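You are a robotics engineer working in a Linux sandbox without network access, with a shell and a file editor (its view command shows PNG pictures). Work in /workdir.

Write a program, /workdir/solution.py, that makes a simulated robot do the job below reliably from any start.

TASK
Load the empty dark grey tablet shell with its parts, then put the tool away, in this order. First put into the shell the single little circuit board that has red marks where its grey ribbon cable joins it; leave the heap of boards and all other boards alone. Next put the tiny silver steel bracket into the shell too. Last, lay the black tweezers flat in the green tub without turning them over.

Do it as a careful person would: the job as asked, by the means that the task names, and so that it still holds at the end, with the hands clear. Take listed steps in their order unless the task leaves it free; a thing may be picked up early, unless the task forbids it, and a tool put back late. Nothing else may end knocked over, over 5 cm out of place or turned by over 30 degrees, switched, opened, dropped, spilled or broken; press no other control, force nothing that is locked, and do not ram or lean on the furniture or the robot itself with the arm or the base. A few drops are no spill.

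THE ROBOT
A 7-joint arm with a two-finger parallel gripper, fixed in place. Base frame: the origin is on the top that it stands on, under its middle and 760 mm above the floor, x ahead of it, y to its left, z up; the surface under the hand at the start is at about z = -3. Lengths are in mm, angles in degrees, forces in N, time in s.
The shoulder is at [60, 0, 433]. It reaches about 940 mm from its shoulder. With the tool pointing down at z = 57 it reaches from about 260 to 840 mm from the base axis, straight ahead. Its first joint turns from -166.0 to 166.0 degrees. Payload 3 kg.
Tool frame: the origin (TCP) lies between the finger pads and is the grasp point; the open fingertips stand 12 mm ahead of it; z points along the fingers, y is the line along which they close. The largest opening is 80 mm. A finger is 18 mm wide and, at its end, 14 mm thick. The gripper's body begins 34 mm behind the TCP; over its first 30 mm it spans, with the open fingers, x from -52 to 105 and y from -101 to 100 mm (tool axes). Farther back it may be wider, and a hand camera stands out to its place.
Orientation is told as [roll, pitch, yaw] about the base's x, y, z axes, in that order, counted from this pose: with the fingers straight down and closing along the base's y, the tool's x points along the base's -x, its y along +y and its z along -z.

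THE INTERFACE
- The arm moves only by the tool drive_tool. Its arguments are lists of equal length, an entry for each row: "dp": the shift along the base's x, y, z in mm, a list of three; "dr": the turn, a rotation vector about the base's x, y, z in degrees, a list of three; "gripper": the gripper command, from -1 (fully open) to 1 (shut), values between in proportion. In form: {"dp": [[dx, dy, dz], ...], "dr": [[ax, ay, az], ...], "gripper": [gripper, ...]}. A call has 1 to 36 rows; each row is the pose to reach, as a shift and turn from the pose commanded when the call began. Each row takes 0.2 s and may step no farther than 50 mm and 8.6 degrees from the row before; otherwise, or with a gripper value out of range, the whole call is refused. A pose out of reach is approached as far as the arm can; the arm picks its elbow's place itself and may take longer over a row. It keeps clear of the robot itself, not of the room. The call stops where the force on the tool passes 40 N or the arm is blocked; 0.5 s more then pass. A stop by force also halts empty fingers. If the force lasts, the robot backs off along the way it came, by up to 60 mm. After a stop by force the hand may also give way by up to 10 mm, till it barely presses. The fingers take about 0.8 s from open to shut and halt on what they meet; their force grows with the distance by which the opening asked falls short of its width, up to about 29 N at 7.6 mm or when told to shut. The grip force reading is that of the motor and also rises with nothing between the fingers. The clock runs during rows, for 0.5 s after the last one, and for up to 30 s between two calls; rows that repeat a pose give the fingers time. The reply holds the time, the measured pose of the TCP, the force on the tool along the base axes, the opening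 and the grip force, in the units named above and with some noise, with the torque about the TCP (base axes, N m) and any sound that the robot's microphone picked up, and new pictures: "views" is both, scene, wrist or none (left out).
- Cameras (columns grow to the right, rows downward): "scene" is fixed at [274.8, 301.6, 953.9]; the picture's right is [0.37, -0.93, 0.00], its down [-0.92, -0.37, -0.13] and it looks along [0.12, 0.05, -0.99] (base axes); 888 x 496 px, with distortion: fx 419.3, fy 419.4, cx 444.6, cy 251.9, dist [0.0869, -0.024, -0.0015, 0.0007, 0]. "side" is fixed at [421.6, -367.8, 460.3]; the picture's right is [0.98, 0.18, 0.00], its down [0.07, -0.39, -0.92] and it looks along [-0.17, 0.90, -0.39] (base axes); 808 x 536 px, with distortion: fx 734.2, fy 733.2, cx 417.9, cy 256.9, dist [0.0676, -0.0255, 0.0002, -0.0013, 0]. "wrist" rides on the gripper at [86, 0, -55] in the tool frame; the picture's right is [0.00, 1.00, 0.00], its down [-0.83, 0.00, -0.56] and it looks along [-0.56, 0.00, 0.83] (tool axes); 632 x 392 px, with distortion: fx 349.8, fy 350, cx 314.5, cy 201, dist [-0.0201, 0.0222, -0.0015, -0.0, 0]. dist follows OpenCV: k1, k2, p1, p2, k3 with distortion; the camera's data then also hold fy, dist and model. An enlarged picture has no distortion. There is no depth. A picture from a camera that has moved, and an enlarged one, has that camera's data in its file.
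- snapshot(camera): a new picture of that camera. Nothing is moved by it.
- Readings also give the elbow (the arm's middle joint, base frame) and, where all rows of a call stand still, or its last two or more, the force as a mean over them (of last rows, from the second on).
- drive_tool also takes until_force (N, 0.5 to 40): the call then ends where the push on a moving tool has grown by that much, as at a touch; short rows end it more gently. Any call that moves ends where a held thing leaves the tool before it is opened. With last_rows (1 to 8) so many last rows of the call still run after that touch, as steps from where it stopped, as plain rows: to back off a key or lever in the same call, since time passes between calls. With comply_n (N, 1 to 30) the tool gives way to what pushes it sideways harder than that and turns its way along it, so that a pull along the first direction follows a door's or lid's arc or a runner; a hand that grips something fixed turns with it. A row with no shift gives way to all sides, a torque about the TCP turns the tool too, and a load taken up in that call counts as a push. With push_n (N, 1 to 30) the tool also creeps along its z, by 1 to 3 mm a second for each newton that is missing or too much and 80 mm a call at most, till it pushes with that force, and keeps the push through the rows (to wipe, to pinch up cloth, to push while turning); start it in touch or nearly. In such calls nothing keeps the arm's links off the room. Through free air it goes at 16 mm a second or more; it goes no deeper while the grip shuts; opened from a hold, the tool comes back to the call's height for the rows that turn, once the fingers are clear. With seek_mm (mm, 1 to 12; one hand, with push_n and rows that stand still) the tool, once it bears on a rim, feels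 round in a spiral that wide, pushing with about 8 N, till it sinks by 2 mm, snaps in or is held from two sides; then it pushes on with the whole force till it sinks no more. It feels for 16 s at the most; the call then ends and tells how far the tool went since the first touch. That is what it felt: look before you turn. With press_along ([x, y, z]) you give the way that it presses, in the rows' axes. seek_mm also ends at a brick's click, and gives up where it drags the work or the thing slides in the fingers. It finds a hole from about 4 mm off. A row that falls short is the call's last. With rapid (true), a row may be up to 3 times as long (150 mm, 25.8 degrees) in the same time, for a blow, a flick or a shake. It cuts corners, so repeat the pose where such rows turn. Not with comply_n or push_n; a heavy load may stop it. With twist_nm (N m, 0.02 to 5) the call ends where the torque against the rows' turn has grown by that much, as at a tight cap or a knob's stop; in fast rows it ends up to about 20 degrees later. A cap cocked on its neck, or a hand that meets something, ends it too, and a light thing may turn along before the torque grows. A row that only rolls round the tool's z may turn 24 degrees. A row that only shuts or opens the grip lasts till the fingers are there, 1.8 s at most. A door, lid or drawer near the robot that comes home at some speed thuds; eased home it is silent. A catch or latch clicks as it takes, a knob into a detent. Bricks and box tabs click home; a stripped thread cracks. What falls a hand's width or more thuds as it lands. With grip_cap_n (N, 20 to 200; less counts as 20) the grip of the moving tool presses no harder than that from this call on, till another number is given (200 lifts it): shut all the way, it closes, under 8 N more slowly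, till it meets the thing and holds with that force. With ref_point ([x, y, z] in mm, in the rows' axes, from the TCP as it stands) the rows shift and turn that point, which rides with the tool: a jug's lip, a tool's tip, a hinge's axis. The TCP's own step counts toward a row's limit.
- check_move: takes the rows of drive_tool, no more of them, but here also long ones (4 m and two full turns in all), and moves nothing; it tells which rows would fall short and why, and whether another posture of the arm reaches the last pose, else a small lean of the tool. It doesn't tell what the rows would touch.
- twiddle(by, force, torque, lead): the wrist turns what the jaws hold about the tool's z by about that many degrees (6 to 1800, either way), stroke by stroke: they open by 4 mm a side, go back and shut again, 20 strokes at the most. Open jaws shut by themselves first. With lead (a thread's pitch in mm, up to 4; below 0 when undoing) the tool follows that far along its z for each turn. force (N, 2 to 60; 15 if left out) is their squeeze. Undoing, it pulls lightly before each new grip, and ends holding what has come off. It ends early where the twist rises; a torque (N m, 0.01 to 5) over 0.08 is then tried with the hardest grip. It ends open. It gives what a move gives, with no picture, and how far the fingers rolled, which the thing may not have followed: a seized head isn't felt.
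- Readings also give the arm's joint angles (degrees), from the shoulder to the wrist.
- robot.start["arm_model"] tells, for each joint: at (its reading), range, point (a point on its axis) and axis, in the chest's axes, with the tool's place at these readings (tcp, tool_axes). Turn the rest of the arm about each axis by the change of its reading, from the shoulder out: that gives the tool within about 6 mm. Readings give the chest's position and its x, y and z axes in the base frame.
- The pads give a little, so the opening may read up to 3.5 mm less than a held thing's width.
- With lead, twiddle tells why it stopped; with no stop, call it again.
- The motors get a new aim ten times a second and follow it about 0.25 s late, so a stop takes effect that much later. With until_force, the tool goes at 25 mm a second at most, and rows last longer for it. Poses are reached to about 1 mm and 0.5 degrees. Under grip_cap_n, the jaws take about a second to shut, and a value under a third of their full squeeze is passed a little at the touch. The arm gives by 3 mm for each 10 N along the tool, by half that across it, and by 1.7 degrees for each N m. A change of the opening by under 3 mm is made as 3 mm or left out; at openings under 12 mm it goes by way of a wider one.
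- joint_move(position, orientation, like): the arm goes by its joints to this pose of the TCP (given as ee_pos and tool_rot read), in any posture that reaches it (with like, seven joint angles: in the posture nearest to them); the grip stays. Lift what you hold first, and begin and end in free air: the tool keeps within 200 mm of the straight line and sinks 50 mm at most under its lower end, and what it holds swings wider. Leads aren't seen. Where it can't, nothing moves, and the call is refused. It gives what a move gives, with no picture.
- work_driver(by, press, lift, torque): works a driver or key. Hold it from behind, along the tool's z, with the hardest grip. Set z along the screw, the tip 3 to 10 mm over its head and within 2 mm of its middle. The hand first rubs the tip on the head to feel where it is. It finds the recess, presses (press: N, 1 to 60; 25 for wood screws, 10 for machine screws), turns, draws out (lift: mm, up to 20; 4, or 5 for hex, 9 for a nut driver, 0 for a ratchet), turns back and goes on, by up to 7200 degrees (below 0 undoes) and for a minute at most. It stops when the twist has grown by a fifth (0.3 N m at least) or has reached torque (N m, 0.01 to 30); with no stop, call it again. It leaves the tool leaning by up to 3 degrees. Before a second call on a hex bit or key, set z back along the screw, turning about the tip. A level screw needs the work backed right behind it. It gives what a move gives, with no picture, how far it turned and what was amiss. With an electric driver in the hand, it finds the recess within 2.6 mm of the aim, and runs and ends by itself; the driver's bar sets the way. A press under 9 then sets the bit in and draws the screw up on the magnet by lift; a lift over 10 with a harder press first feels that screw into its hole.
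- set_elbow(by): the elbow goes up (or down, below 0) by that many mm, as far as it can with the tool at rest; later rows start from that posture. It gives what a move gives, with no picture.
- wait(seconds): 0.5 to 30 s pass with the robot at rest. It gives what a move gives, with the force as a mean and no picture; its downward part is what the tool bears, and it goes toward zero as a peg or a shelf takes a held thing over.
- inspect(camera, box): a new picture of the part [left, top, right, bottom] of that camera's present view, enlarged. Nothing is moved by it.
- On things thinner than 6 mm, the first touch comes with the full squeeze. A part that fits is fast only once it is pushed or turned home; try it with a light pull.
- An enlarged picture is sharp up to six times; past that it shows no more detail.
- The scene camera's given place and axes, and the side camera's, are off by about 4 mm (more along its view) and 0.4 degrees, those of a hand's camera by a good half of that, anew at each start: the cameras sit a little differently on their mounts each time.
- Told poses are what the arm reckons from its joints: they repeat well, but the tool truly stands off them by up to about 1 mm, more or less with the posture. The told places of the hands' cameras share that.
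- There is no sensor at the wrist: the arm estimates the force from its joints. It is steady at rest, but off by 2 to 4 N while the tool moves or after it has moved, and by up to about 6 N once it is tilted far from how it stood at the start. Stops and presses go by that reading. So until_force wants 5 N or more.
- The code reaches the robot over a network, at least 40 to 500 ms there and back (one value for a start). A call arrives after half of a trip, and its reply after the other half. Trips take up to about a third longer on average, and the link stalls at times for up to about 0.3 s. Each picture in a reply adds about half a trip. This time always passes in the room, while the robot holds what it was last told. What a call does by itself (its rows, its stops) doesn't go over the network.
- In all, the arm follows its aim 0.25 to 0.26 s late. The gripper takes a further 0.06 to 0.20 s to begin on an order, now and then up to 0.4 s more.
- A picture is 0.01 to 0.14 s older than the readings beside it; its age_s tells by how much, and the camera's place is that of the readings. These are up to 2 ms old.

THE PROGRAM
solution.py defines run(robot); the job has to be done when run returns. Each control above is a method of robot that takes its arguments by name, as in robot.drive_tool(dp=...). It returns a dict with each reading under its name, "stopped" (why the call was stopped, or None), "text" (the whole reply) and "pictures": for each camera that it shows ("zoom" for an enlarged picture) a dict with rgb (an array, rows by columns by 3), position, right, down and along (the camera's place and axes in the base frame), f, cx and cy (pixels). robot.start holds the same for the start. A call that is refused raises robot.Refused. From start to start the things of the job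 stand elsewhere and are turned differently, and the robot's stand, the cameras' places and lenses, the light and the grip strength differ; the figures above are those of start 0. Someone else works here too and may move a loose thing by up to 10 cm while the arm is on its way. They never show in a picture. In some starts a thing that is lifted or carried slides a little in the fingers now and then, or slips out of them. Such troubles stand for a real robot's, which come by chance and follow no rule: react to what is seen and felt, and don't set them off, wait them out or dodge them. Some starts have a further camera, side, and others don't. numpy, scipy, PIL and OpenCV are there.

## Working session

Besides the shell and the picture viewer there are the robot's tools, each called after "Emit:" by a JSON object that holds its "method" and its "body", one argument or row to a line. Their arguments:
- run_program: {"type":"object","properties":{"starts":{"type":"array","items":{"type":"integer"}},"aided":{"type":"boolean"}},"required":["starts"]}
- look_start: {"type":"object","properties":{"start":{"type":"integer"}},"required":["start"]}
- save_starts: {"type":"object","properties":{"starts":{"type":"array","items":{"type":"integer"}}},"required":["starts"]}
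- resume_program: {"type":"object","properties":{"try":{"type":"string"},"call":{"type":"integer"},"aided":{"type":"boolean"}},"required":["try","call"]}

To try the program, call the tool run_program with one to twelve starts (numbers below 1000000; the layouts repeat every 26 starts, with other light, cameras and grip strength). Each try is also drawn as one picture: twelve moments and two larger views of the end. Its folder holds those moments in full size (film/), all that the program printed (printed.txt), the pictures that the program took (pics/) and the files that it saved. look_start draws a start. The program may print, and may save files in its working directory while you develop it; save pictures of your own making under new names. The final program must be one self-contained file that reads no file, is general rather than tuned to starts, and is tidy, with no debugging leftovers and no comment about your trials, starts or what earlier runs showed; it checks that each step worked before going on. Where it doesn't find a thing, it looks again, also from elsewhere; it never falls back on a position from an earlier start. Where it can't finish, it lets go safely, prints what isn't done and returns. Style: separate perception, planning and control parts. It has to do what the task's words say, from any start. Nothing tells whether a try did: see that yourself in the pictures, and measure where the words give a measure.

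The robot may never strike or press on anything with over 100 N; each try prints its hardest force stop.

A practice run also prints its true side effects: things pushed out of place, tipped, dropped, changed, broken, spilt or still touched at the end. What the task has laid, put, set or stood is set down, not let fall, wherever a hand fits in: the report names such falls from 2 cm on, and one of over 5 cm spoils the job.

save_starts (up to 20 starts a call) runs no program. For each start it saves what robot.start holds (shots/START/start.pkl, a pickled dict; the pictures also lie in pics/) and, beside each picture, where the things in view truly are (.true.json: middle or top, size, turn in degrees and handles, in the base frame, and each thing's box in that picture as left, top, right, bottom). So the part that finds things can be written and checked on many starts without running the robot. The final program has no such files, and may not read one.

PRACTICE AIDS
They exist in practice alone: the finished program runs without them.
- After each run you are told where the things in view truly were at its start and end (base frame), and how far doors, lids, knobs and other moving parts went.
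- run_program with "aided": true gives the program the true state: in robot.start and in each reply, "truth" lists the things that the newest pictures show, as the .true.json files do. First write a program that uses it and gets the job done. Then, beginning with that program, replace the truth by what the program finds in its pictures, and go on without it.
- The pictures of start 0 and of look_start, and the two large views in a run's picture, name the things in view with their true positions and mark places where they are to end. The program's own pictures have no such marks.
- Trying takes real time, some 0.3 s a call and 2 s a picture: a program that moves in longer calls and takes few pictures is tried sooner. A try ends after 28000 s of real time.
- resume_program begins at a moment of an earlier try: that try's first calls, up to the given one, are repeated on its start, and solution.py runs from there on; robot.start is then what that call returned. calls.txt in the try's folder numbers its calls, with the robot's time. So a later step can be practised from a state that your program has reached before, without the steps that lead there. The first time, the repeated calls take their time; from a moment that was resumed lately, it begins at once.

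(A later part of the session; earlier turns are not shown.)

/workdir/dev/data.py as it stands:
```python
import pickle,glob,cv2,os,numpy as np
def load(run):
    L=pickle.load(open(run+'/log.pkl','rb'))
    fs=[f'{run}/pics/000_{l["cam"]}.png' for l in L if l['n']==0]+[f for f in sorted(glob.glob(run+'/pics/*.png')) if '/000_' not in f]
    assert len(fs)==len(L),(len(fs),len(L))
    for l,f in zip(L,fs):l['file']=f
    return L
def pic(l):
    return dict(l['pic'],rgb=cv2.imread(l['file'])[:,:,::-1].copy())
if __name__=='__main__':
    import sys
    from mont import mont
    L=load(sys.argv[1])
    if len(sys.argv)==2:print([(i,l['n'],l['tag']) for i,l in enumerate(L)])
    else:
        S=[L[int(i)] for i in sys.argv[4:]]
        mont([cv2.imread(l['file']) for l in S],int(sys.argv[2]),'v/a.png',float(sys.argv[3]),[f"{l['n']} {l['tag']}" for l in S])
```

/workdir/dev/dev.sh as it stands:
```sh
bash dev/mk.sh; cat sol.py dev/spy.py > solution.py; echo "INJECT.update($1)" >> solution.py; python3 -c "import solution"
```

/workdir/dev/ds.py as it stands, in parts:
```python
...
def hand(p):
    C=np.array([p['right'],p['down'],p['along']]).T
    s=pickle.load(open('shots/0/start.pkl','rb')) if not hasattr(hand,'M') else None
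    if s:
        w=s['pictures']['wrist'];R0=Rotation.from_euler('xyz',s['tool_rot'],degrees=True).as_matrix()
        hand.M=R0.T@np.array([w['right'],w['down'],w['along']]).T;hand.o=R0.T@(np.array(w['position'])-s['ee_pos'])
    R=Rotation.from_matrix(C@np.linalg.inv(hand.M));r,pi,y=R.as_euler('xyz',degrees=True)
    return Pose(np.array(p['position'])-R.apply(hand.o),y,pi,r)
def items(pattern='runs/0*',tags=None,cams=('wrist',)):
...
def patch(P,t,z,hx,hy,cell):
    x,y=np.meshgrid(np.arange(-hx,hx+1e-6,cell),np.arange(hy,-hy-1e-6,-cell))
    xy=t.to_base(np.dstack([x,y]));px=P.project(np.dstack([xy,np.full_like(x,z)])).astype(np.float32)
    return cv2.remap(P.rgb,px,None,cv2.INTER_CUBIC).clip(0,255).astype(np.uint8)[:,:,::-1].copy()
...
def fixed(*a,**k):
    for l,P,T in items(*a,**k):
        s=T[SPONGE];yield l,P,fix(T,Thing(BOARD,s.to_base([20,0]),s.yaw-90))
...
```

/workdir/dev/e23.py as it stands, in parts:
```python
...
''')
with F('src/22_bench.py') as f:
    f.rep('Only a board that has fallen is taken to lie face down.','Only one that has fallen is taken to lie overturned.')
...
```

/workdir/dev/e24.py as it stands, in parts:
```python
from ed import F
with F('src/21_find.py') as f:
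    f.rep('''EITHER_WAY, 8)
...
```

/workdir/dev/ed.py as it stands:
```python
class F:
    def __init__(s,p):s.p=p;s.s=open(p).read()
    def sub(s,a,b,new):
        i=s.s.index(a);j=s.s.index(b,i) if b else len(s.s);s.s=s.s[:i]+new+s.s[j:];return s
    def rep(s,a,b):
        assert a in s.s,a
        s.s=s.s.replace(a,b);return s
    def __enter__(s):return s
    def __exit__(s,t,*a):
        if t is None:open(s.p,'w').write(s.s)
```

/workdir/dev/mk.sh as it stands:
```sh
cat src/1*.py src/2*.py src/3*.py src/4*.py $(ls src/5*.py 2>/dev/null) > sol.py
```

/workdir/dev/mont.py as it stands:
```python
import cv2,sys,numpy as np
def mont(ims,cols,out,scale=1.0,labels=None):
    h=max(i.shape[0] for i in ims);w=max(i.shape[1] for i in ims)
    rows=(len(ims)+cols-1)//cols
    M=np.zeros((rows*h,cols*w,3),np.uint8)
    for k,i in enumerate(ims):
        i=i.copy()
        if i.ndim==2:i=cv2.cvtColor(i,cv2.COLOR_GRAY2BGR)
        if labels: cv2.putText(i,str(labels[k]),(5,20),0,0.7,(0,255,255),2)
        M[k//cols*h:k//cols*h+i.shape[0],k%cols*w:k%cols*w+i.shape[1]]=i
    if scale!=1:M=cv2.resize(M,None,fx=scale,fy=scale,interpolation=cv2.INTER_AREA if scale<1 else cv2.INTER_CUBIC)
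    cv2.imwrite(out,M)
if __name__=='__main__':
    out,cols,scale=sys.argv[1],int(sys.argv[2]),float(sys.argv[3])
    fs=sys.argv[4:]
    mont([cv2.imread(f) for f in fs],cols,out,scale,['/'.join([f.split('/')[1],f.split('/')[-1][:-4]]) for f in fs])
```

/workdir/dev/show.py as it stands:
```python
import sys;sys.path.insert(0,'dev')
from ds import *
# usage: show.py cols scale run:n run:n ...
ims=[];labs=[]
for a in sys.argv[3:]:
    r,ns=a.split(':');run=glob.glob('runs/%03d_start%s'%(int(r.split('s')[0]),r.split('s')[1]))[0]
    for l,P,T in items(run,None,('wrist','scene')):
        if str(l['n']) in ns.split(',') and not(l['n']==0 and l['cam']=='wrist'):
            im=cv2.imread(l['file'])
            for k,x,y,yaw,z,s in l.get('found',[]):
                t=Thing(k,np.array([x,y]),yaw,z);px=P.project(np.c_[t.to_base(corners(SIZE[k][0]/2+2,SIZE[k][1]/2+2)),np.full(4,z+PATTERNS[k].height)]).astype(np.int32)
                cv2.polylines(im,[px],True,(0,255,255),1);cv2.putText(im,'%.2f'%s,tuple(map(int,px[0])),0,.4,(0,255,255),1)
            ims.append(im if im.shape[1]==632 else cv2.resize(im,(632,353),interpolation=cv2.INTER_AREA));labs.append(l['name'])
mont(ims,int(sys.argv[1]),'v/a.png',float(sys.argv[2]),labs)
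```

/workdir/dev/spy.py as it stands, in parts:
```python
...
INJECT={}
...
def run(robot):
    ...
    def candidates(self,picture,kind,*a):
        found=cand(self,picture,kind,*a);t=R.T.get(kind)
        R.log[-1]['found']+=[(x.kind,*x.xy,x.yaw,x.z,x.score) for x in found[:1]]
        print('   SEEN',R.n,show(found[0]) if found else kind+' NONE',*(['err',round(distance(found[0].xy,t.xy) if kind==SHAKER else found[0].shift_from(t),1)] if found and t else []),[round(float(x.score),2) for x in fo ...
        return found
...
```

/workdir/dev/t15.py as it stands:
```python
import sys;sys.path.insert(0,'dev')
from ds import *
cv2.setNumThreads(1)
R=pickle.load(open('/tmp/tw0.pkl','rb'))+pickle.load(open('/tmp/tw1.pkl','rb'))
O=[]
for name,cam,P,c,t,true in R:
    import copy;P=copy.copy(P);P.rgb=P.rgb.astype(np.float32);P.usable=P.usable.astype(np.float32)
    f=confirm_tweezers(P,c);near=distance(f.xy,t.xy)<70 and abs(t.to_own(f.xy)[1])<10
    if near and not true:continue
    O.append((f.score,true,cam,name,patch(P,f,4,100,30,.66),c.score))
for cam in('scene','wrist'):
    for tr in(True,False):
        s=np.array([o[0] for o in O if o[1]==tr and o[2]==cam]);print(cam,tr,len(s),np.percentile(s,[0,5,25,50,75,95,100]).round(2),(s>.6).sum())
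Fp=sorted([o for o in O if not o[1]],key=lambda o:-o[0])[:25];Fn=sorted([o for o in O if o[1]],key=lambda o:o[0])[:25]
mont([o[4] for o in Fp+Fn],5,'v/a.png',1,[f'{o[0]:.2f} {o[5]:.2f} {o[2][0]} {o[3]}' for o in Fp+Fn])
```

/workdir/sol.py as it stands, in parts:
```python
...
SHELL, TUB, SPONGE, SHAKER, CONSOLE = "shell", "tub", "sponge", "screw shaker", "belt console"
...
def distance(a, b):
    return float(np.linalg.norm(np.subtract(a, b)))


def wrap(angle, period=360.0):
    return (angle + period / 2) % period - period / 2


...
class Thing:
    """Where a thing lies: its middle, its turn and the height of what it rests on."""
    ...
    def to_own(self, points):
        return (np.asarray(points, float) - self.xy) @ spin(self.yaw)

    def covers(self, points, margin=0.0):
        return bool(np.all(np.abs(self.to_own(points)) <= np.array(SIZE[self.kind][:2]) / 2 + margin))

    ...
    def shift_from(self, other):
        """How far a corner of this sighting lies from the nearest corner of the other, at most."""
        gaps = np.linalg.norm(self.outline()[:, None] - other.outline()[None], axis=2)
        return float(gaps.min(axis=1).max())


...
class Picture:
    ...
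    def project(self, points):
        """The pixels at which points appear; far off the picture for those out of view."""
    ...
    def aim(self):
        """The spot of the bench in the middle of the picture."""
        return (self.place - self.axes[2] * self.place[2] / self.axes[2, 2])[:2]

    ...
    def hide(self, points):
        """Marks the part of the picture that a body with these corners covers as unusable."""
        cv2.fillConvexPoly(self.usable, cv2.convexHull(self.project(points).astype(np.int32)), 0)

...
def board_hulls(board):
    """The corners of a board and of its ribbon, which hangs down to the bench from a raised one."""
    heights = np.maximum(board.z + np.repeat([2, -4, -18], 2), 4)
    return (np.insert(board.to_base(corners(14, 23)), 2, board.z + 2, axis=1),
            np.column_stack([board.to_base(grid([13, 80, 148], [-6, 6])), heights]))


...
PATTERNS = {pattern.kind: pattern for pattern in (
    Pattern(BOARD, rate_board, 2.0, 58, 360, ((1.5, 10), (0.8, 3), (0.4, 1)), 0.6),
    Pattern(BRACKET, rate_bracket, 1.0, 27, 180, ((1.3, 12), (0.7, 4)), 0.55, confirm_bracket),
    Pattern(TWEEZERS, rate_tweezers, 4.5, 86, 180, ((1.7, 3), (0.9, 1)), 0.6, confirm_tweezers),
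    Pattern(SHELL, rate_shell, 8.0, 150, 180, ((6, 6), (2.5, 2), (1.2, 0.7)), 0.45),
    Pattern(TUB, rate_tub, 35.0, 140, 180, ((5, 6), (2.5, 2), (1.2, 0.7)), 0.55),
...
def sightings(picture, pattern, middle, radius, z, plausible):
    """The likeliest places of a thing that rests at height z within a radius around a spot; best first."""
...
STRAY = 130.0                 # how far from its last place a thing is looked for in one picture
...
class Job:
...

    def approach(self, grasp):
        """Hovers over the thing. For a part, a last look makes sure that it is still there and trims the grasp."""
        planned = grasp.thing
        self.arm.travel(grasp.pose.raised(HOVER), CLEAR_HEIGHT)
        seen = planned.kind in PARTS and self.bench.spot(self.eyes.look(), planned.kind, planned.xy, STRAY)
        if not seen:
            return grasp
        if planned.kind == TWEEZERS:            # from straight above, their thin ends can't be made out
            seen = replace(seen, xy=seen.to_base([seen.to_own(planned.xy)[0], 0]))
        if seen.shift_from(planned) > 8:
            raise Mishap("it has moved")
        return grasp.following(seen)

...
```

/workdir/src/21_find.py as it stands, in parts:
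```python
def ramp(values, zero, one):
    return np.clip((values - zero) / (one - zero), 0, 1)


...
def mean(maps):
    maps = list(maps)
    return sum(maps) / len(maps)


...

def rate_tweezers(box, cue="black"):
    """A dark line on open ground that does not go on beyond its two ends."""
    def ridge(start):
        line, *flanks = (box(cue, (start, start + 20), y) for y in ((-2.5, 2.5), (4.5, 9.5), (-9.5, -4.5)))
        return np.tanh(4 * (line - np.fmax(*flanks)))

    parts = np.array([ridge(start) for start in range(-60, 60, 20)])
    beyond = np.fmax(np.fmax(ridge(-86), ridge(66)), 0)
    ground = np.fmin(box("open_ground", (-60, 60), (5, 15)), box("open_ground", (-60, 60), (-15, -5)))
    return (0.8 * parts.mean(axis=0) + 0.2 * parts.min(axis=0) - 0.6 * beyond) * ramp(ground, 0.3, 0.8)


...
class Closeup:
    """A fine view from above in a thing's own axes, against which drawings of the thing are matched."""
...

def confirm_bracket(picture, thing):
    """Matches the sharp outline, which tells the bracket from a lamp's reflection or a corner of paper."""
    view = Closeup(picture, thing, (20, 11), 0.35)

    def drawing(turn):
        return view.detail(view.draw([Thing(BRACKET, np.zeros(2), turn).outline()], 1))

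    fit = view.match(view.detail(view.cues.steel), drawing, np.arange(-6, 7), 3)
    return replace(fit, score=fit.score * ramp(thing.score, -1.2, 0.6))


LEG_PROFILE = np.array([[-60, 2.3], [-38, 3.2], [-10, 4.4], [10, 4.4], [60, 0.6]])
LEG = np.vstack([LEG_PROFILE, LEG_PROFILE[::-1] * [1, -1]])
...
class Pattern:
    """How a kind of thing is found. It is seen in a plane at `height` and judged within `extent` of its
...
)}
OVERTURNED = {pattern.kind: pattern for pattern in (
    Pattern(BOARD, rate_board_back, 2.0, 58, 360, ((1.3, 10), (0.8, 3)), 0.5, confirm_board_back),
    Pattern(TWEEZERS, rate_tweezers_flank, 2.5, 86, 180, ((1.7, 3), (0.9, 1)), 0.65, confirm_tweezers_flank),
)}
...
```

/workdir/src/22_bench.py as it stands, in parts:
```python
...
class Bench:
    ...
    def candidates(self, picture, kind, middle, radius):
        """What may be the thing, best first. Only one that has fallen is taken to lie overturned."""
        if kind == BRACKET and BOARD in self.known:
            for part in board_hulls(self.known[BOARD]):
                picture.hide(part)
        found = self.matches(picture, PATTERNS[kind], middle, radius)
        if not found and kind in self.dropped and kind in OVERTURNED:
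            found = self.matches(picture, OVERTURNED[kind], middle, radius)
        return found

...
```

View /workdir/v/a.png

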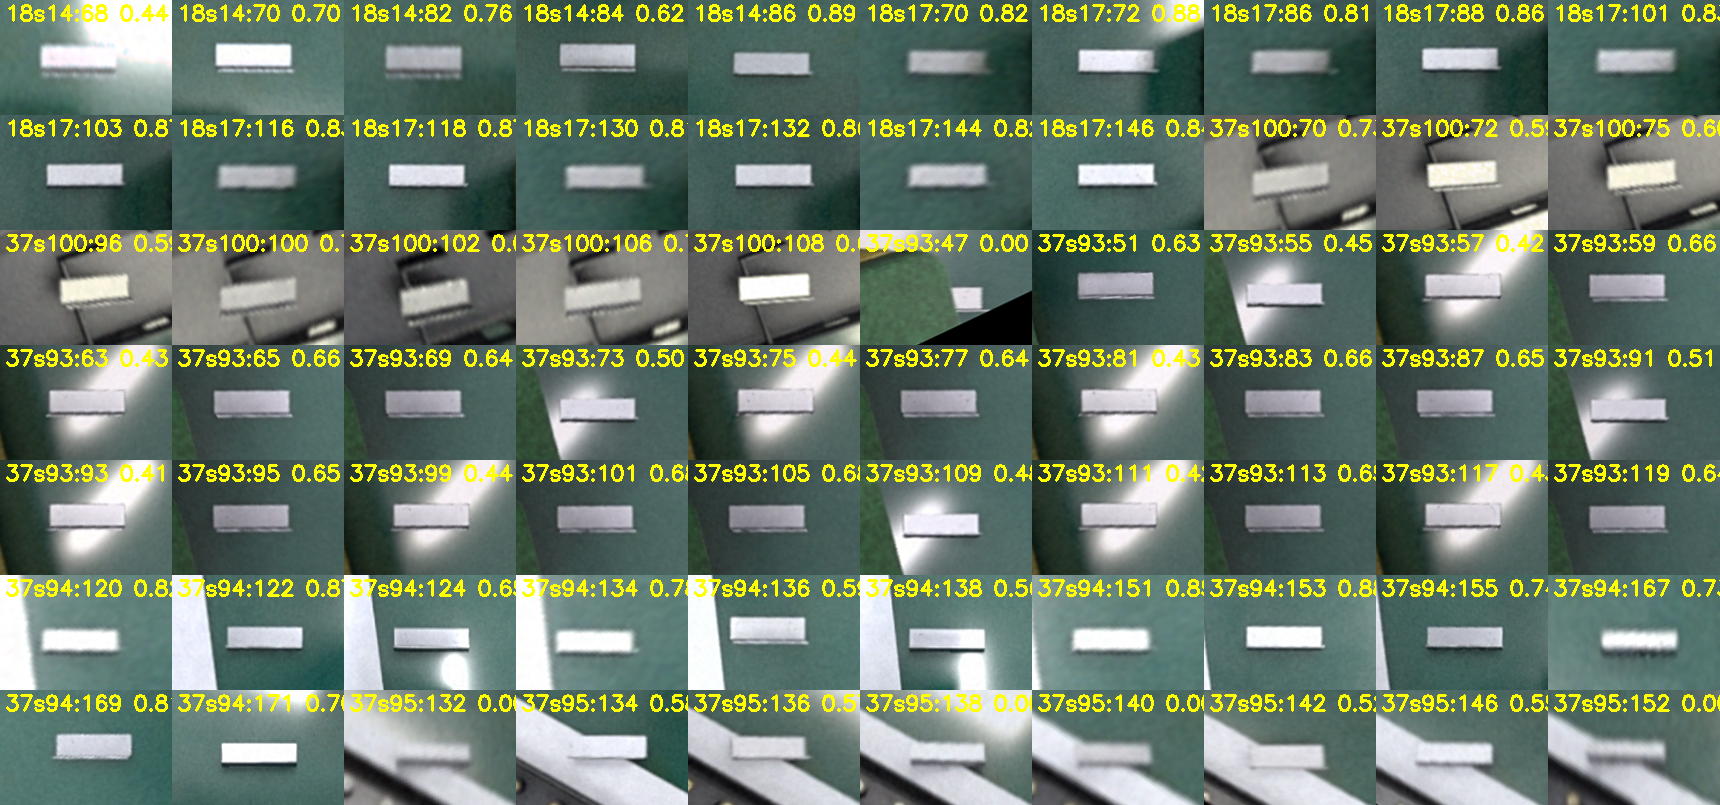

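```bash
cd /workdir; export PYTHONPATH=$PYTHONPATH:dev; cat > dev/t17.py <<'E'
from ds import *
import os,random
if not os.path.exists('/tmp/brn.pkl'):
    D=[]
    for pat in('runs/030*','runs/037*','runs/02[3-9]*'):
      for l,P,T in fixed(pat,('locate','approach')):
        if BRACKET in T and SHELL in T and ('board' in l['tag'] or 'bracket' in l['tag']) and l['hand'].at[2]<150:
            P.rgb=P.rgb.astype(np.uint8);D.append((l['name'],P,T))
    random.seed(1);random.shuffle(D);print(len(D));pickle.dump(D[:260],open('/tmp/brn.pkl','wb'))
D=pickle.load(open('/tmp/brn.pkl','rb'));out=[]
pat=eval(sys.argv[1])
for n,P,T in D:
    P.rgb=P.rgb.astype(np.float32)
    for part in board_hulls(T[BOARD]):P.hide(part)
    b=T[BRACKET];pb=P.project(np.append(b.xy,b.z+1))
    ok=lambda t:not T[SHELL].covers(t.xy,3) and not T[SPONGE].covers(t.xy,3) and distance(P.project(np.append(t.xy,1)),pb)>25
    f=sightings(P,pat,P.aim(),STRAY,0.,ok)
    if f:out.append((f[0].score,n,patch(P,f[0],1,30,20,.35)))
out.sort(key=lambda o:-o[0]);print(np.round([o[0] for o in out[:60]],2))
mont([o[2] for o in out[:40]],10,'v/a.png',1,['%s %.2f'%(o[1][1:],o[0]) for o in out[:40]])
E
time python3 dev/t17.py "PATTERNS[BRACKET]"
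```

```text
282
[0.69 0.65 0.61 0.59 0.59 0.59 0.56 0.54 0.53 0.53 0.52 0.52 0.52 0.52
 0.51 0.51 0.51 0.51 0.51 0.51 0.51 0.5  0.5  0.49 0.49 0.49 0.49 0.49
 0.49 0.49 0.49 0.49 0.49 0.48 0.48 0.48 0.48 0.48 0.48 0.48 0.48 0.47
 0.47 0.47 0.47 0.47 0.47 0.47 0.47 0.47 0.47 0.47 0.47 0.46 0.46 0.46
 0.46 0.46 0.45 0.45]
real	2m18.299s
user	2m5.124s
sys	0m2.745s
```

View /workdir/v/a.png

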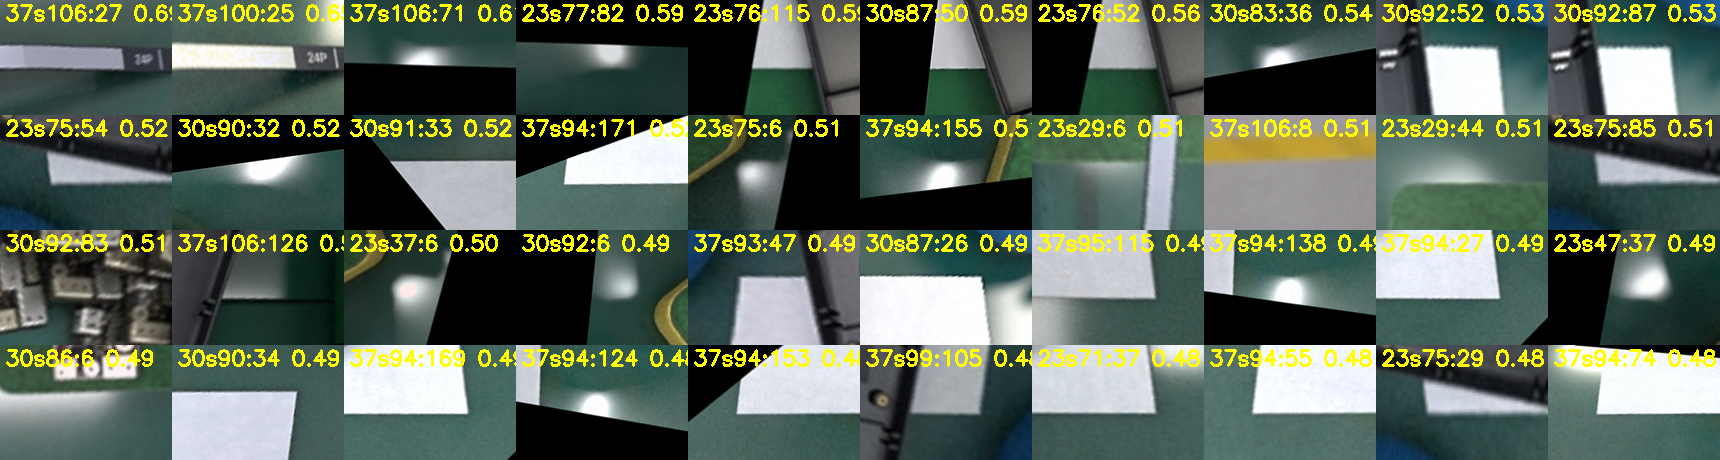

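```bash
cd /workdir; export PYTHONPATH=$PYTHONPATH:dev; python3 - <<'E'
from ed import F
with F('src/21_find.py') as f:
    f.rep('''def rate_tweezers(box, cue="black"):''','''def rate_bracket_end(box):
    """One end of the bar stands out on green; the other may merge with white foam or with glare."""
    free, merged = (box("steel", half, (-3, 3)) for half in ((1, 12), (-12, -1)))
    around = [((3, 12.5), (4.5, 7)), ((3, 12.5), (-7, -4.5)), ((13.5, 17), (-3.5, 3.5))]
    step = np.min([free - box("steel", *strip) for strip in around], axis=0)
    on_green = ramp(mean(box("over_red", *strip) for strip in around), 0.03, 0.12)
    even = ramp(np.abs(free - merged), 0.4, 0.15) * box("neutral", (-11, 11), (-2.5, 2.5))
    return np.tanh(2 * step) * on_green * even


def rate_tweezers(box, cue="black"):''')
    f.rep('''def confirm_bracket(picture, thing):
    """Matches the sharp outline, which tells the bracket from a lamp's reflection or a corner of paper."""
    view = Closeup(picture, thing, (20, 11), 0.35)
''','''def confirm_bracket(picture, thing, left_out=0.0):
    """Matches the sharp outline, which tells the bracket from a lamp's reflection or a corner of foam."""
    view = Closeup(picture, thing, (20, 11), 0.35)
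    view.cues.shown[:, :round(left_out / view.cell)] = 0
''')
    f.rep('''LEG_PROFILE = ''','''def confirm_bracket_end(picture, thing):
    return confirm_bracket(picture, thing, left_out=20.0)


LEG_PROFILE = ''')
    f.rep('''    Pattern(TWEEZERS, rate_tweezers_flank''','''    Pattern(BRACKET, rate_bracket_end, 2.0, 27, 360, ((1.3, 12), (0.7, 4)), 0.65, confirm_bracket_end),
    Pattern(TWEEZERS, rate_tweezers_flank''')
    f.rep('OVERTURNED','FALLEN')
with F('src/22_bench.py') as f:
    f.rep('OVERTURNED','FALLEN')
    f.rep("Only one that has fallen is taken to lie overturned.","Only one that has fallen may lie overturned or half hidden.")
E
sed -i 's/OVERTURNED/FALLEN/' dev/t15.py
bash dev/mk.sh; python3 - <<'E'
from ds import *
D=pickle.load(open('/tmp/br.pkl','rb'));o=[]
for n,P,T in D:
    b=T[BRACKET];f=sightings(P,FALLEN[BRACKET],b.xy,60,0,lambda t:True);f=[x for x in f if x.shift_from(b)<6]
    o.append('%s %.2f/%.0f'%(n[1:],f[0].score if f else 0,f[0].shift_from(b) if f else 0))
print(*o,sep=', ')
E
python3 dev/t17.py "FALLEN[BRACKET]"
```

```text
18s14:68 0.74/4, 18s14:70 0.75/2, 18s14:82 0.75/2, 18s14:84 0.64/2, 18s14:86 0.92/2, 18s17:70 0.77/2, 18s17:72 0.94/1, 18s17:86 0.77/2, 18s17:88 0.87/1, 18s17:101 0.88/2, 18s17:103 0.87/1, 18s17:116 0.84/2, 18s17:118 0.89/1, 18s17:130 0.85/2, 18s17:132 0.89/1, 18s17:144 0.87/1, 18s17:146 0.88/1, 37s100:70 0.00/0, 37s100:72 0.00/0, 37s100:75 0.00/0, 37s100:96 0.00/0, 37s100:100 0.00/0, 37s100:102 0.00/0, 37s100:106 0.00/0, 37s100:108 0.00/0, 37s93:47 0.00/0, 37s93:51 0.69/1, 37s93:55 0.71/3, 37s93:57 0.63/2, 37s93:59 0.70/2, 37s93:63 0.64/2, 37s93:65 0.68/3, 37s93:69 0.66/2, 37s93:73 0.74/2, 37s93:75 0.66/2, 37s93:77 0.66/3, 37s93:81 0.67/2, 37s93:83 0.70/3, 37s93:87 0.68/3, 37s93:91 0.74/2, 37s93:93 0.63/2, 37s93:95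 0.68/3, 37s93:99 0.64/2, 37s93:101 0.74/2, 37s93:105 0.72/3, 37s93:109 0.74/3, 37s93:111 0.65/2, 37s93:113 0.71/2, 37s93:117 0.65/2, 37s93:119 0.64/2, 37s94:120 0.91/2, 37s94:122 0.87/3, 37s94:124 0.75/1, 37s94:134 0.89/3, 37s94:136 0.65/3, 37s94:138 0.64/2, 37s94:151 0.90/2, 37s94:153 0.92/2, 37s94:155 0.77/1, 37s94:167 0.79/3, 37s94:169 0.82/3, 37s94:171 0.72/2, 37s95:132 0.46/3, 37s95:134 0.74/3, 37s95:136 0.75/2, 37s95:138 0.00/0, 37s95:140 0.64/1, 37s95:142 0.71/5, 37s95:146 0.74/3, 37s95:152 0.56/5
[0.69 0.66 0.63 0.62 0.6  0.59 0.59 0.57 0.57 0.57 0.56 0.56 0.55 0.55
 0.55 0.55 0.55 0.55 0.55 0.55 0.54 0.54 0.54 0.54 0.54 0.53 0.53 0.53
 0.53 0.53 0.53 0.53 0.53 0.53 0.53 0.53 0.53 0.53 0.53 0.52 0.52 0.52
 0.52 0.52 0.52 0.52 0.52 0.52 0.52 0.52 0.52 0.52 0.52 0.51 0.51 0.51
 0.51 0.51 0.51 0.51]
```

View /workdir/v/a.png

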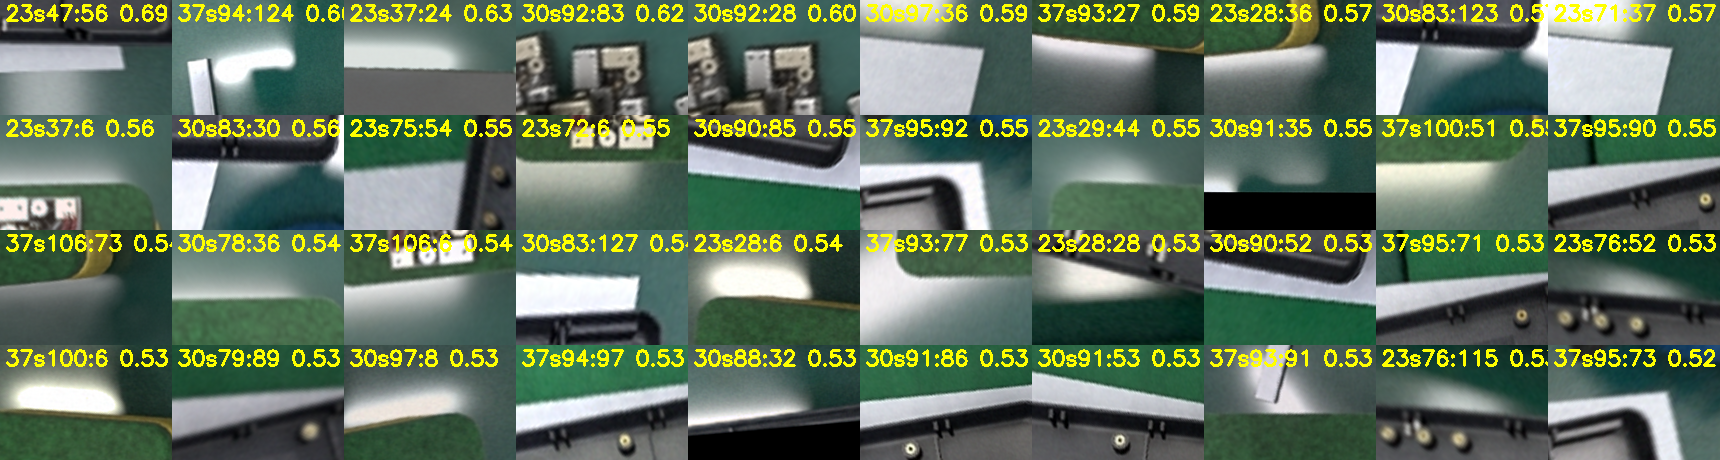

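```bash
cd /workdir; export PYTHONPATH=$PYTHONPATH:dev; python3 - <<'E'
from ed import F
with F('dev/spy.py') as f:
    f.rep("        found=cand(self,picture,kind,*a);","        self.dropped|=set(INJECT.get('dropped',()))\n        found=cand(self,picture,kind,*a);")
E
bash dev/dev.sh "dropped=[BRACKET]"
```

```text
(no output)
```

Emit:
{"method": "resume_program", "body": {
  "try": "037_start93",
  "call": 49,
  "aided": true
}}

```text
start 93: the program ran to its end; ended at 376 s after 101 calls; force stops 0; side effects: none; picture: runs/041_start93/film.png
truly, at the start (base frame, mm): returned board middle [270.0, 720.0, 34.0], turned 0.0 degrees; tablet shell middle [256.0, 495.0, 5.0], turned 19.0 degrees; steel bracket middle [246.0, 702.0, 34.0], turned -90.0 degrees; tweezers middle [633.0, 568.0, 4.0], turned 8.0 degrees; green pass tub inside top [430.0, 500.0, 2.0], turned 180.0 degrees; green pass tub middle [430.0, 500.0, 18.0], turned 180.0 degrees; emergency stop middle [715.0, 469.0, 86.0], slid to 0.0 (shut 0.0, open 6.0); ribbon cable middle [726.0, 223.0, 3.0], turned to -0.6 degrees (shut 0.0, open 120.0); ribbon cable middle [726.0, 177.0, 3.0], turned to -0.6 degrees (shut 0.0, open 120.0); foam sheet middle [218.0, 429.0, 0.0], its own corners [[314.0, 581.0, 1.0], [127.0, 561.0, 1.0], [121.0, 276.0, -2.0], [308.0, 297.0, -2.0]], 100% lying open; belt speed dial middle [785.0, 411.0, 65.0], turned to 0.0 degrees (shut 0.0, open 90.0); blue test tub middle [775.0, 200.0, 18.0], turned -90.0 degrees; tweezer leg middle [631.0, 565.0, 4.0], turned to -0.0 degrees (shut 0.0, open 3.0); ribbon cable middle [792.0, 223.0, 3.0], turned to 0.6 degrees (shut 0.0, open 120.0); ribbon cable middle [792.0, 177.0, 3.0], turned to 0.6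 degrees (shut 0.0, open 120.0); belt stop button middle [797.0, 475.0, 62.0], slid to -0.0 (shut 0.0, open 4.0)
truly, at the end (base frame, mm): returned board middle [229.0, 511.0, 5.0], turned -43.0 degrees; tablet shell middle [256.0, 495.0, 5.0], turned 19.0 degrees; steel bracket middle [242.0, 447.0, 5.0], turned 119.0 degrees; tweezers middle [431.0, 496.0, 6.0], turned -90.0 degrees; green pass tub inside top [430.0, 500.0, 2.0], turned 180.0 degrees; foam sheet middle [218.0, 429.0, 0.0], its own corners [[314.0, 581.0, 1.0], [127.0, 561.0, 1.0], [121.0, 276.0, -2.0], [308.0, 296.0, -2.0]], 100% lying open; ribbon cable middle [263.0, 480.0, 4.0], turned to 0.4 degrees (shut 0.0, open 120.0); ribbon cable middle [311.0, 435.0, 6.0], turned to -5.0 degrees (shut 0.0, open 120.0); wrist strap middle [92.0, 571.0, 11.0], its own corners [[114.0, 595.0, 1.0], [117.0, 593.0, 1.0], [116.0, 592.0, 22.0], [114.0, 595.0, 22.0]], 17% lying open; green pass tub middle [430.0, 500.0, 18.0], turned 180.0 degrees; tweezer leg middle [428.0, 498.0, 6.0], turned to -0.0 degrees (shut 0.0, open 3.0); strap snap middle [119.0, 598.0, 11.0], turned 44.0 degrees; charging board middle [17.0, 481.0, 1.0], turned 142.0 degrees; sponge middle [274.0, 679.0, 19.0]; charging board middle [-5.0, 477.0, 13.0], turned 128.0 degrees; charging board middle [-3.0, 493.0, 5.0], turned 132.0 degrees
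truly, parts that move: emergency stop slides from 0 (shut) to 6 (open) mm: 0 at the start, 0 to 0 on the way, 0 at the end; ribbon cable turns from 0 (shut) to 120 (open) degrees: -0.6 at the start, -0.6 to -0.6 on the way, -0.6 at the end; ribbon cable turns from 0 (shut) to 120 (open) degrees: -0.6 at the start, -0.6 to -0.6 on the way, -0.6 at the end; belt speed dial turns from 0 (shut) to 90 (open) degrees: 0 at the start, 0 to 0 on the way, 0 at the end; tweezer leg turns from 0 (shut) to 3 (open) degrees: -0 at the start, -0 to 2.8 on the way, -0 at the end; ribbon cable turns from 0 (shut) to 120 (open) degrees: 0.6 at the start, 0.6 to 0.6 on the way, 0.6 at the end; ribbon cable turns from 0 (shut) to 120 (open) degrees: 0.6 at the start, 0.6 to 0.6 on the way, 0.6 at the end; belt stop button slides from 0 (shut) to 4 (open) mm: -0 at the start, -0 to -0 on the way, -0 at the end
```

Emit:
{"method": "resume_program", "body": {
  "try": "037_start95",
  "call": 132,
  "aided": true
}}

```text
start 95: the program ran to its end; ended at 508 s after 68 calls; force stops 0; side effects: steel bracket was let fall 4 cm into its place; picture: runs/042_start95/film.png
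truly, at the start (base frame, mm): returned board middle [346.0, 601.0, 34.0], turned -45.0 degrees; tablet shell middle [104.0, 428.0, 6.0], turned 137.0 degrees; steel bracket middle [342.0, 558.0, 34.0], turned 40.0 degrees; tweezers middle [481.0, 498.0, 4.0], turned -44.0 degrees; green pass tub inside top [304.0, 332.0, 2.0], turned 135.0 degrees; charging board middle [-20.0, 624.0, 13.0], turned 83.0 degrees; charging board middle [-45.0, 611.0, 3.0], turned 81.0 degrees; charging board middle [-63.0, 624.0, 10.0], turned 71.0 degrees; charging board middle [-80.0, 608.0, 3.0], turned 67.0 degrees; charging board middle [-1.0, 611.0, 1.0], turned 97.0 degrees; charging board middle [-27.0, 644.0, 15.0], turned 75.0 degrees; charging board middle [-10.0, 655.0, 19.0], turned 81.0 degrees; charging board middle [-48.0, 636.0, 5.0], turned 77.0 degrees; charging board middle [-8.0, 634.0, 5.0], turned 87.0 degrees; face-down charging board middle [-77.0, 634.0, 5.0], turned 64.0 degrees; charging board middle [-12.0, 648.0, 11.0], turned 77.0 degrees
truly, at the end (base frame, mm): returned board middle [86.0, 405.0, 5.0], turned 69.0 degrees; tablet shell middle [109.0, 434.0, 5.0], turned 140.0 degrees; steel bracket middle [237.0, 508.0, 3.0], turned -10.0 degrees; tweezers middle [481.0, 498.0, 4.0], turned -44.0 degrees; green pass tub inside top [304.0, 332.0, 2.0], turned 135.0 degrees; emergency stop middle [484.0, 109.0, 86.0], slid to 0.0 (shut 0.0, open 6.0); belt stop button middle [546.0, 55.0, 62.0], slid to -0.0 (shut 0.0, open 4.0); screw shaker middle [598.0, 336.0, 15.0], turned 155.0 degrees; belt start button middle [581.0, 20.0, 62.0], slid to -0.0 (shut 0.0, open 4.0); belt speed dial middle [492.0, 18.0, 65.0], turned to 0.0 degrees (shut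 0.0, open 90.0); belt mains switch middle [536.0, -25.0, 65.0], turned to 90.0 degrees (shut 0.0, open 90.0); test button middle [684.0, -72.0, 57.0], slid to -0.0 (shut 0.0, open 4.0); tester power switch middle [641.0, -115.0, 60.0], turned to 0.0 degrees (shut 0.0, open 90.0); tweezer leg middle [478.0, 497.0, 4.0], turned to -0.0 degrees (shut 0.0, open 3.0); green pass tub middle [304.0, 332.0, 18.0], turned 135.0 degrees; board tester middle [661.0, -166.0, 38.0], turned 135.0 degrees
truly, parts that move: ribbon cable turns from 0 (shut) to 120 (open) degrees: 4.4 at the start, 3.7 to 4.5 on the way, 3.7 at the end; ribbon cable turns from 0 (shut) to 120 (open) degrees: 8.2 at the start, 8.2 to 8.7 on the way, 8.7 at the end; tweezer leg turns from 0 (shut) to 3 (open) degrees: -0 at the start, -0 to -0 on the way, -0 at the end; ribbon cable turns from 0 (shut) to 120 (open) degrees: -8.6 at the start, -8.6 to -8.6 on the way, -8.6 at the end; ribbon cable turns from 0 (shut) to 120 (open) degrees: 9.1 at the start, 9.1 to 9.1 on the way, 9.1 at the end; ribbon cable turns from 0 (shut) to 120 (open) degrees: 9.3 at the start, 9.3 to 9.3 on the way, 9.3 at the end; ribbon cable turns from 0 (shut) to 120 (open) degrees: 2.2 at the start, 2.2 to 2.2 on the way, 2.2 at the end; ribbon cable turns from 0 (shut) to 120 (open) degrees: 9.4 at the start, 9.4 to 9.4 on the way, 9.4 at the end
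```

```bash
cd /workdir; python3 dev/story.py 41; python3 dev/story.py 42; grep -n "haul" -A1 runs/041_start93/printed.txt | cut -c1-180 | head -30
```

```text
041_start93 sh#6- bo#12- bo#14- bo#16- bo#18- bo#20- bo#22=1.16/2 bo#24=1.23/2 br#28=.67/2 br#30=.87/2 {z0 t0} br#43=.80/2 br#45=.68/1 w25.1@1 {z3 t1} br#62=.81/2 tw#67=.96/5 tw#69=.93/4 tw#71=.70/3 w1.4@3 {z2 t1} tw#91=1.04/3 bo#95=1.22/2 br#99=.81/1 [Done]
042_start95 bo#6- bo#8- bo#10- bo#12- bo#14=.88/5 bo#16=1.02/1 br#20- br#22- br#24- br#26=.75/3 br#28- br#30- br#32=.70/2 br#34- [something is in the fingers' way] br#40=.65/116 br#42=.71/4 br#44- br#48- br#52- br#54- br#56- br#58- br#60- br#62- br#64- br#66- [Stopping: no sight of the bracket.] [NOT DONE: bracket into the shell.] [NOT DONE]
46:29 take.haul.approach.travel bracket 201.0 [208.3, 703.5, 87.7] [0, 0, 132] Fz 0.4 w 79.9 0.1 q 10 79 -47  
47-   SEEN 30 bracket [213.6 697.4] yaw 132 z 0.0 s 0.87 err 1.9 
48:31 take.haul.pinch bracket 202.9 [208.4, 703.1, 52.8] [0, 0, 132] Fz 0.8 w 16.9 0.1 q 10 76 -47  
49:32 take.haul.pinch.feel bracket 205.6 [207.8, 703.5, 16.7] [0, 0, 132] Fz 1.2 w 16.9 0.1 q 9 72 -47  
50:33 take.haul.pinch.feel bracket 208.5 [208.1, 703.7, 13.2] [0, 0, 132] Fz 2.1 w 16.9 0.3 q 9 71 -47 stopped in row 11: the force on the tool changed by as much  
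51:34 take.haul.pinch bracket 209.3 [207.7, 703.0, 13.0] [0, 0, 132] Fz 1.4 w 16.9 0.2 q 9 71 -47  
52:35 take.haul.pinch.work_fingers bracket 211.0 [207.8, 703.0, 13.0] [0, 0, 132] Fz 1.3 w 9.8 0.0 q 9 71 -47  
53-   TRUTH bracket [203. 690.] yaw 111 z 0.0 s 0.00 by 17
54:36 take.haul.haul.feel bracket 215.8 [208.2, 703.8, 14.2] [0, 0, 57] Fz 0.7 w 9.8 0.1 q -2 72 19  
55:37 take.haul.haul.unhand.work_fingers bracket 217.7 [208.2, 703.8, 14.1] [0, 0, 57] Fz 1.0 w 19.8 0.1 q -2 72 19  
56:38 take.haul.haul.unhand bracket 219.6 [208.3, 703.1, 29.4] [0, 0, 57] Fz 0.3 w 19.8 0.1 q -2 74 19  
57:39 take.haul.haul.unhand bracket 220.6 [208.2, 703.3, 64.4] [0, 0, 57] Fz -0.4 w 19.8 0.0 q -2 78 19  
58-40 locate.view.travel shell 224.5 [228.1, 431.2, 220.2] [0, 0, 63] Fz -0.3 w 79.8 0.0 q -4 145 5  
```

```bash
cd /workdir; export PYTHONPATH=$PYTHONPATH:dev; sed -n 36,72p runs/042_start95/printed.txt | cut -c1-180;python3 dev/show.py 3 0.9 42s95:28,30,32,34,40,42
```

```text
21 locate.view.travel bracket 386.5 [329.9, 582.8, 135.2] [0, 0, -179] Fz -0.2 w 79.7 0.0 q 16 104 -104  
   SEEN 22 sponge [332.5 586.1] yaw 46 z 0.0 s 0.72 err 292.6 [0.48, 0.36]
   SEEN 22 bracket NONE 
23 locate.view.travel bracket 394.3 [329.1, 583.8, 135.1] [0, 0, 1] Fz -0.6 w 79.7 0.0 q -18 104 51  
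   SEEN 24 sponge [328.7 585.8] yaw 46 z 0.0 s 0.77 err 289.4 [0.51, 0.38]
   SEEN 24 bracket NONE 
25 locate.leads.view.travel bracket 399.9 [262.3, 517.9, 270.6] [0, 0, 45] Fz -0.5 w 79.7 0.0 q -16 126 19  
   SEEN 26 sponge [329.2 583.2] yaw 46 z 0.0 s 0.66 err 288.2 [0.43]
   SEEN 26 bracket [235.4 505.7] yaw -6 z 0.0 s 0.75 err 3.3 
27 locate.view.travel bracket 403.9 [221.8, 494.2, 134.2] [0, 0, 39] Fz 0.6 w 79.7 0.1 q -12 131 21  
   SEEN 28 sponge [329.2 583.2] yaw 45 z 0.0 s 0.59 err 287.8 
   SEEN 28 bracket NONE 
29 locate.view.travel bracket 408.9 [246.8, 491.3, 135.6] [0, 0, 129] Fz -0.3 w 79.7 0.0 q 5 130 -55  
   SEEN 30 bracket NONE 
31 locate.view.travel bracket 415.9 [218.7, 513.5, 134.9] [0, 0, -24] Fz -0.8 w 79.7 0.0 q -23 127 76  
   SEEN 32 sponge [324.8 586.8] yaw 49 z 0.0 s 0.46 err 288.4 [0.4, 0.38]
   SEEN 32 bracket [235.8 507. ] yaw -6 z 0.0 s 0.70 err 2.0 
   SEEN 32 screw shaker NONE 
   PLAN plan_transfer (0, 2) 76 5.7 [236.  508.9  12. ] 70 0.0 0.0 cost 6.0 bracket [235.8 507. ] yaw -6 z 0.0 s 0.70
33 take.approach.travel bracket 424.3 [236.3, 508.7, 86.3] [0, 0, 70] Fz -0.6 w 79.7 0.1 q -4 125 -5  
   SEEN 34 bracket NONE 
35 take.pinch bracket 427.2 [235.4, 509.0, 54.8] [0, 0, 70] Fz 0.7 w 37.5 0.1 q -3 123 -5  
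36 take.pinch.feel bracket 430.0 [236.6, 508.6, 21.3] [0, 0, 70] Fz 0.2 w 37.5 0.1 q -3 120 -6 stopped in row 10: the force on the tool changed by as much  
Another attempt for the bracket: something is in the fingers' way
37 locate.view.travel shell 433.5 [115.7, 365.4, 219.4] [0, 0, 96] Fz -1.2 w 37.5 0.0 q 0 162 -15  
   SEEN 38 shell [107.5 429.2] yaw 50 z 0.0 s 0.71 err 5.1 
39 locate.view.travel bracket 436.7 [248.6, 492.7, 135.3] [0, 0, 129] Fz 1.4 w 37.5 0.0 q 0 130 -60  
   SEEN 40 bracket [297.9 600.5] yaw 46 z 32.0 s 0.65 err 116.1 [0.6, 0.55]
   SEEN 40 screw shaker NONE 
41 locate.view.travel bracket 442.6 [296.5, 600.7, 134.5] [0, 0, 1] Fz -0.6 w 37.5 0.1 q -24 102 50  
   SEEN 42 sponge [329.  585.1] yaw 46 z 0.0 s 0.69 err 289.2 [0.43]
   SEEN 42 bracket [234.3 506.1] yaw 171 z 0.0 s 0.71 err 3.5 [0.59]
   SEEN 42 screw shaker NONE 
43 locate.view.travel bracket 446.1 [219.2, 494.9, 135.4] [0, 0, 36] Fz 1.0 w 37.5 0.1 q -18 131 19  
   SEEN 44 sponge [329.  585.1] yaw 46 z 0.0 s 0.48 err 289.2 [0.37]
   SEEN 44 bracket NONE 
45 locate.leads.view.travel bracket 450.6 [170.1, 441.7, 270.6] [0, 0, 45] Fz -0.6 w 37.5 0.0 q -26 146 31  Traceback (most recent call last):
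  File "/workdir/dev/show.py", line 14, in <module>
    mont(ims,int(sys.argv[1]),'v/a.png',float(sys.argv[2]),labs)
    ~~~~^^^^^^^^^^^^^^^^^^^^^^^^^^^^^^^^^^^^^^^^^^^^^^^^^^^^^^^^
  File "/workdir/dev/mont.py", line 3, in mont
    h=max(i.shape[0] for i in ims);w=max(i.shape[1] for i in ims)
ValueError: max() iterable argument is empty
```

View /workdir/v/a.png

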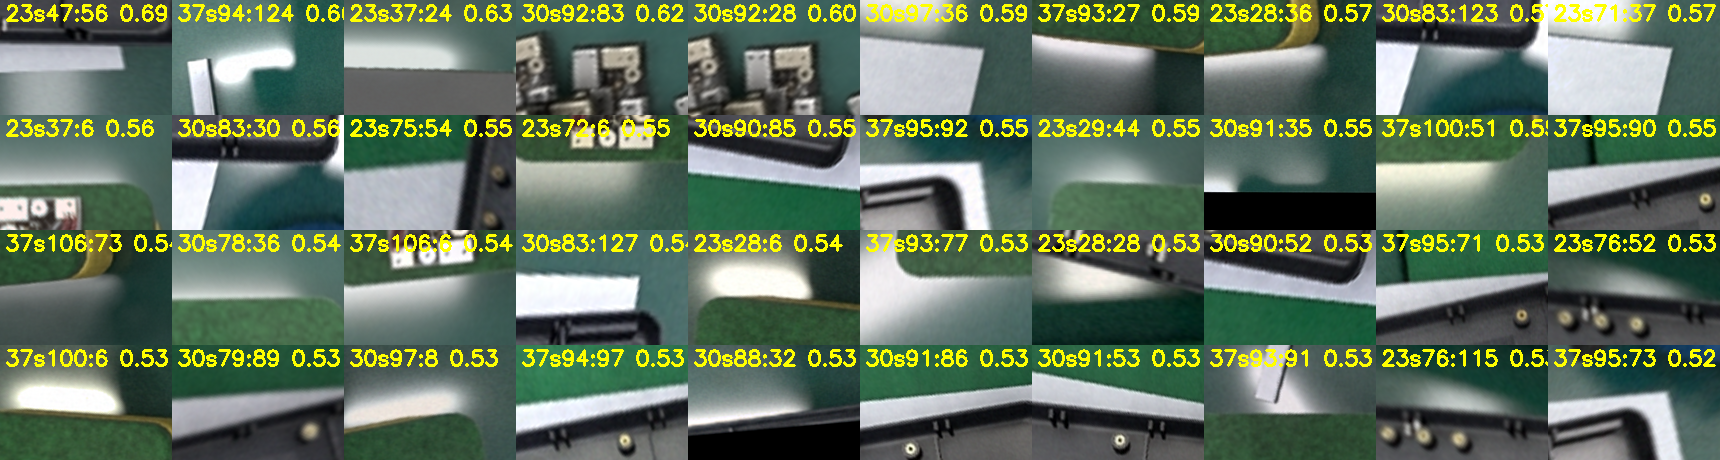

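```bash
cd /workdir; export PYTHONPATH=$PYTHONPATH:dev; cat dev/data.py; cat > dev/t18.py <<'E'
from ds import *
E={};B=[]
for run in sorted(glob.glob('runs/02[3-9]*')+glob.glob('runs/030*')+glob.glob('runs/037*')):
    try:L=load(run)
    except Exception:continue
    for l in L:
        if l['cam']!='wrist':continue
        p=l['pic'];T={k:Thing(k,np.array(v[:2]),v[2],v[3]) for k,v in l['T'].items()}
        for k,x,y,yaw,z,s in l.get('found',[]):
            if k not in T:continue
            t=T[k];d=t.xy-p['position'][:2];u=d/np.linalg.norm(d);e=np.array([x,y])-t.xy
            if k in(SHELL,TUB,SPONGE) and np.linalg.norm(e)<15:E.setdefault((k,p['position'][2]>230),[]).append([e@u,u[0]*e[1]-u[1]*e[0],np.linalg.norm(d)/(p['position'][2]-PATTERNS[k].height),*np.abs(t.to_own([x,y])),*t.to_own([x,y]),wrap(yaw-t.yaw,180)])
            if k==BRACKET:B.append((np.linalg.norm(e)>8,z,round(s,2),run[5:].replace('_start','s'),l['n']))
for k,v in E.items():v=np.array(v);print(k,len(v),v.mean(0).round(1),v.std(0).round(1))
print('false',[b[1:] for b in B if b[0]])
for z in(32,3):
    s=np.array([b[2] for b in B if not b[0] and b[1]==z]);print(z,len(s),np.sort(s)[:30])
E
python3 dev/t18.py
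```

```text
import pickle,glob,cv2,os,numpy as np
def load(run):
    L=pickle.load(open(run+'/log.pkl','rb'))
    fs=[f'{run}/pics/000_{l["cam"]}.png' for l in L if l['n']==0]+[f for f in sorted(glob.glob(run+'/pics/*.png')) if '/000_' not in f]
    assert len(fs)==len(L),(len(fs),len(L))
    for l,f in zip(L,fs):l['file']=f
    return L
def pic(l):
    return dict(l['pic'],rgb=cv2.imread(l['file'])[:,:,::-1].copy())
if __name__=='__main__':
    import sys
    from mont import mont
    L=load(sys.argv[1])
    if len(sys.argv)==2:print([(i,l['n'],l['tag']) for i,l in enumerate(L)])
    else:
        S=[L[int(i)] for i in sys.argv[4:]]
        mont([cv2.imread(l['file']) for l in S],int(sys.argv[2]),'v/a.png',float(sys.argv[3]),[f"{l['n']} {l['tag']}" for l in S])
('tub', np.True_) 87 [-1.6 -1.3  0.8  2.4  1.   1.8  0.2 -0. ] [1.6 1.6 0.3 1.4 0.6 2.1 1.2 0.4]
('shell', np.True_) 195 [-3.  -0.2  0.6  3.3  1.2  0.8  0.1 -0.1] [1.2 2.1 0.1 1.3 1.  3.5 1.5 0.4]
('sponge', np.False_) 70 [-3.3 -0.5  0.7  2.9  1.6 -2.5 -0.9 -0. ] [1.7 1.4 0.2 2.  0.9 2.4 1.7 2.3]
('shell', np.False_) 15 [-3.9  1.2  0.8  2.3  3.9 -1.   0.7 -0.3] [1.5 2.7 0.2 1.3 1.9 2.5 4.3 0.4]
('tub', np.False_) 4 [-1.  -0.6  1.   0.9  1.   0.9 -0.8  0.1] [0.7 0.9 0.2 0.6 0.7 0.6 0.9 0.1]
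('sponge', np.True_) 4 [-2.7  1.1  0.7  5.4  0.3 -2.5  0.   0.5] [3.3 3.2 0.4 0.5 0.3 4.9 0.4 0.5]
false [(32.0, np.float64(0.71), '037s94', 72)]
32 92 [0.61 0.62 0.64 0.67 0.67 0.69 0.69 0.71 0.71 0.71 0.72 0.72 0.73 0.73
 0.74 0.74 0.74 0.75 0.75 0.75 0.76 0.76 0.76 0.76 0.76 0.76 0.77 0.77
 0.77 0.78]
3 73 [0.57 0.65 0.71 0.74 0.78 0.79 0.79 0.79 0.79 0.79 0.8  0.8  0.81 0.81
 0.81 0.82 0.82 0.82 0.82 0.82 0.82 0.83 0.83 0.83 0.83 0.84 0.84 0.85
 0.85 0.85]
```

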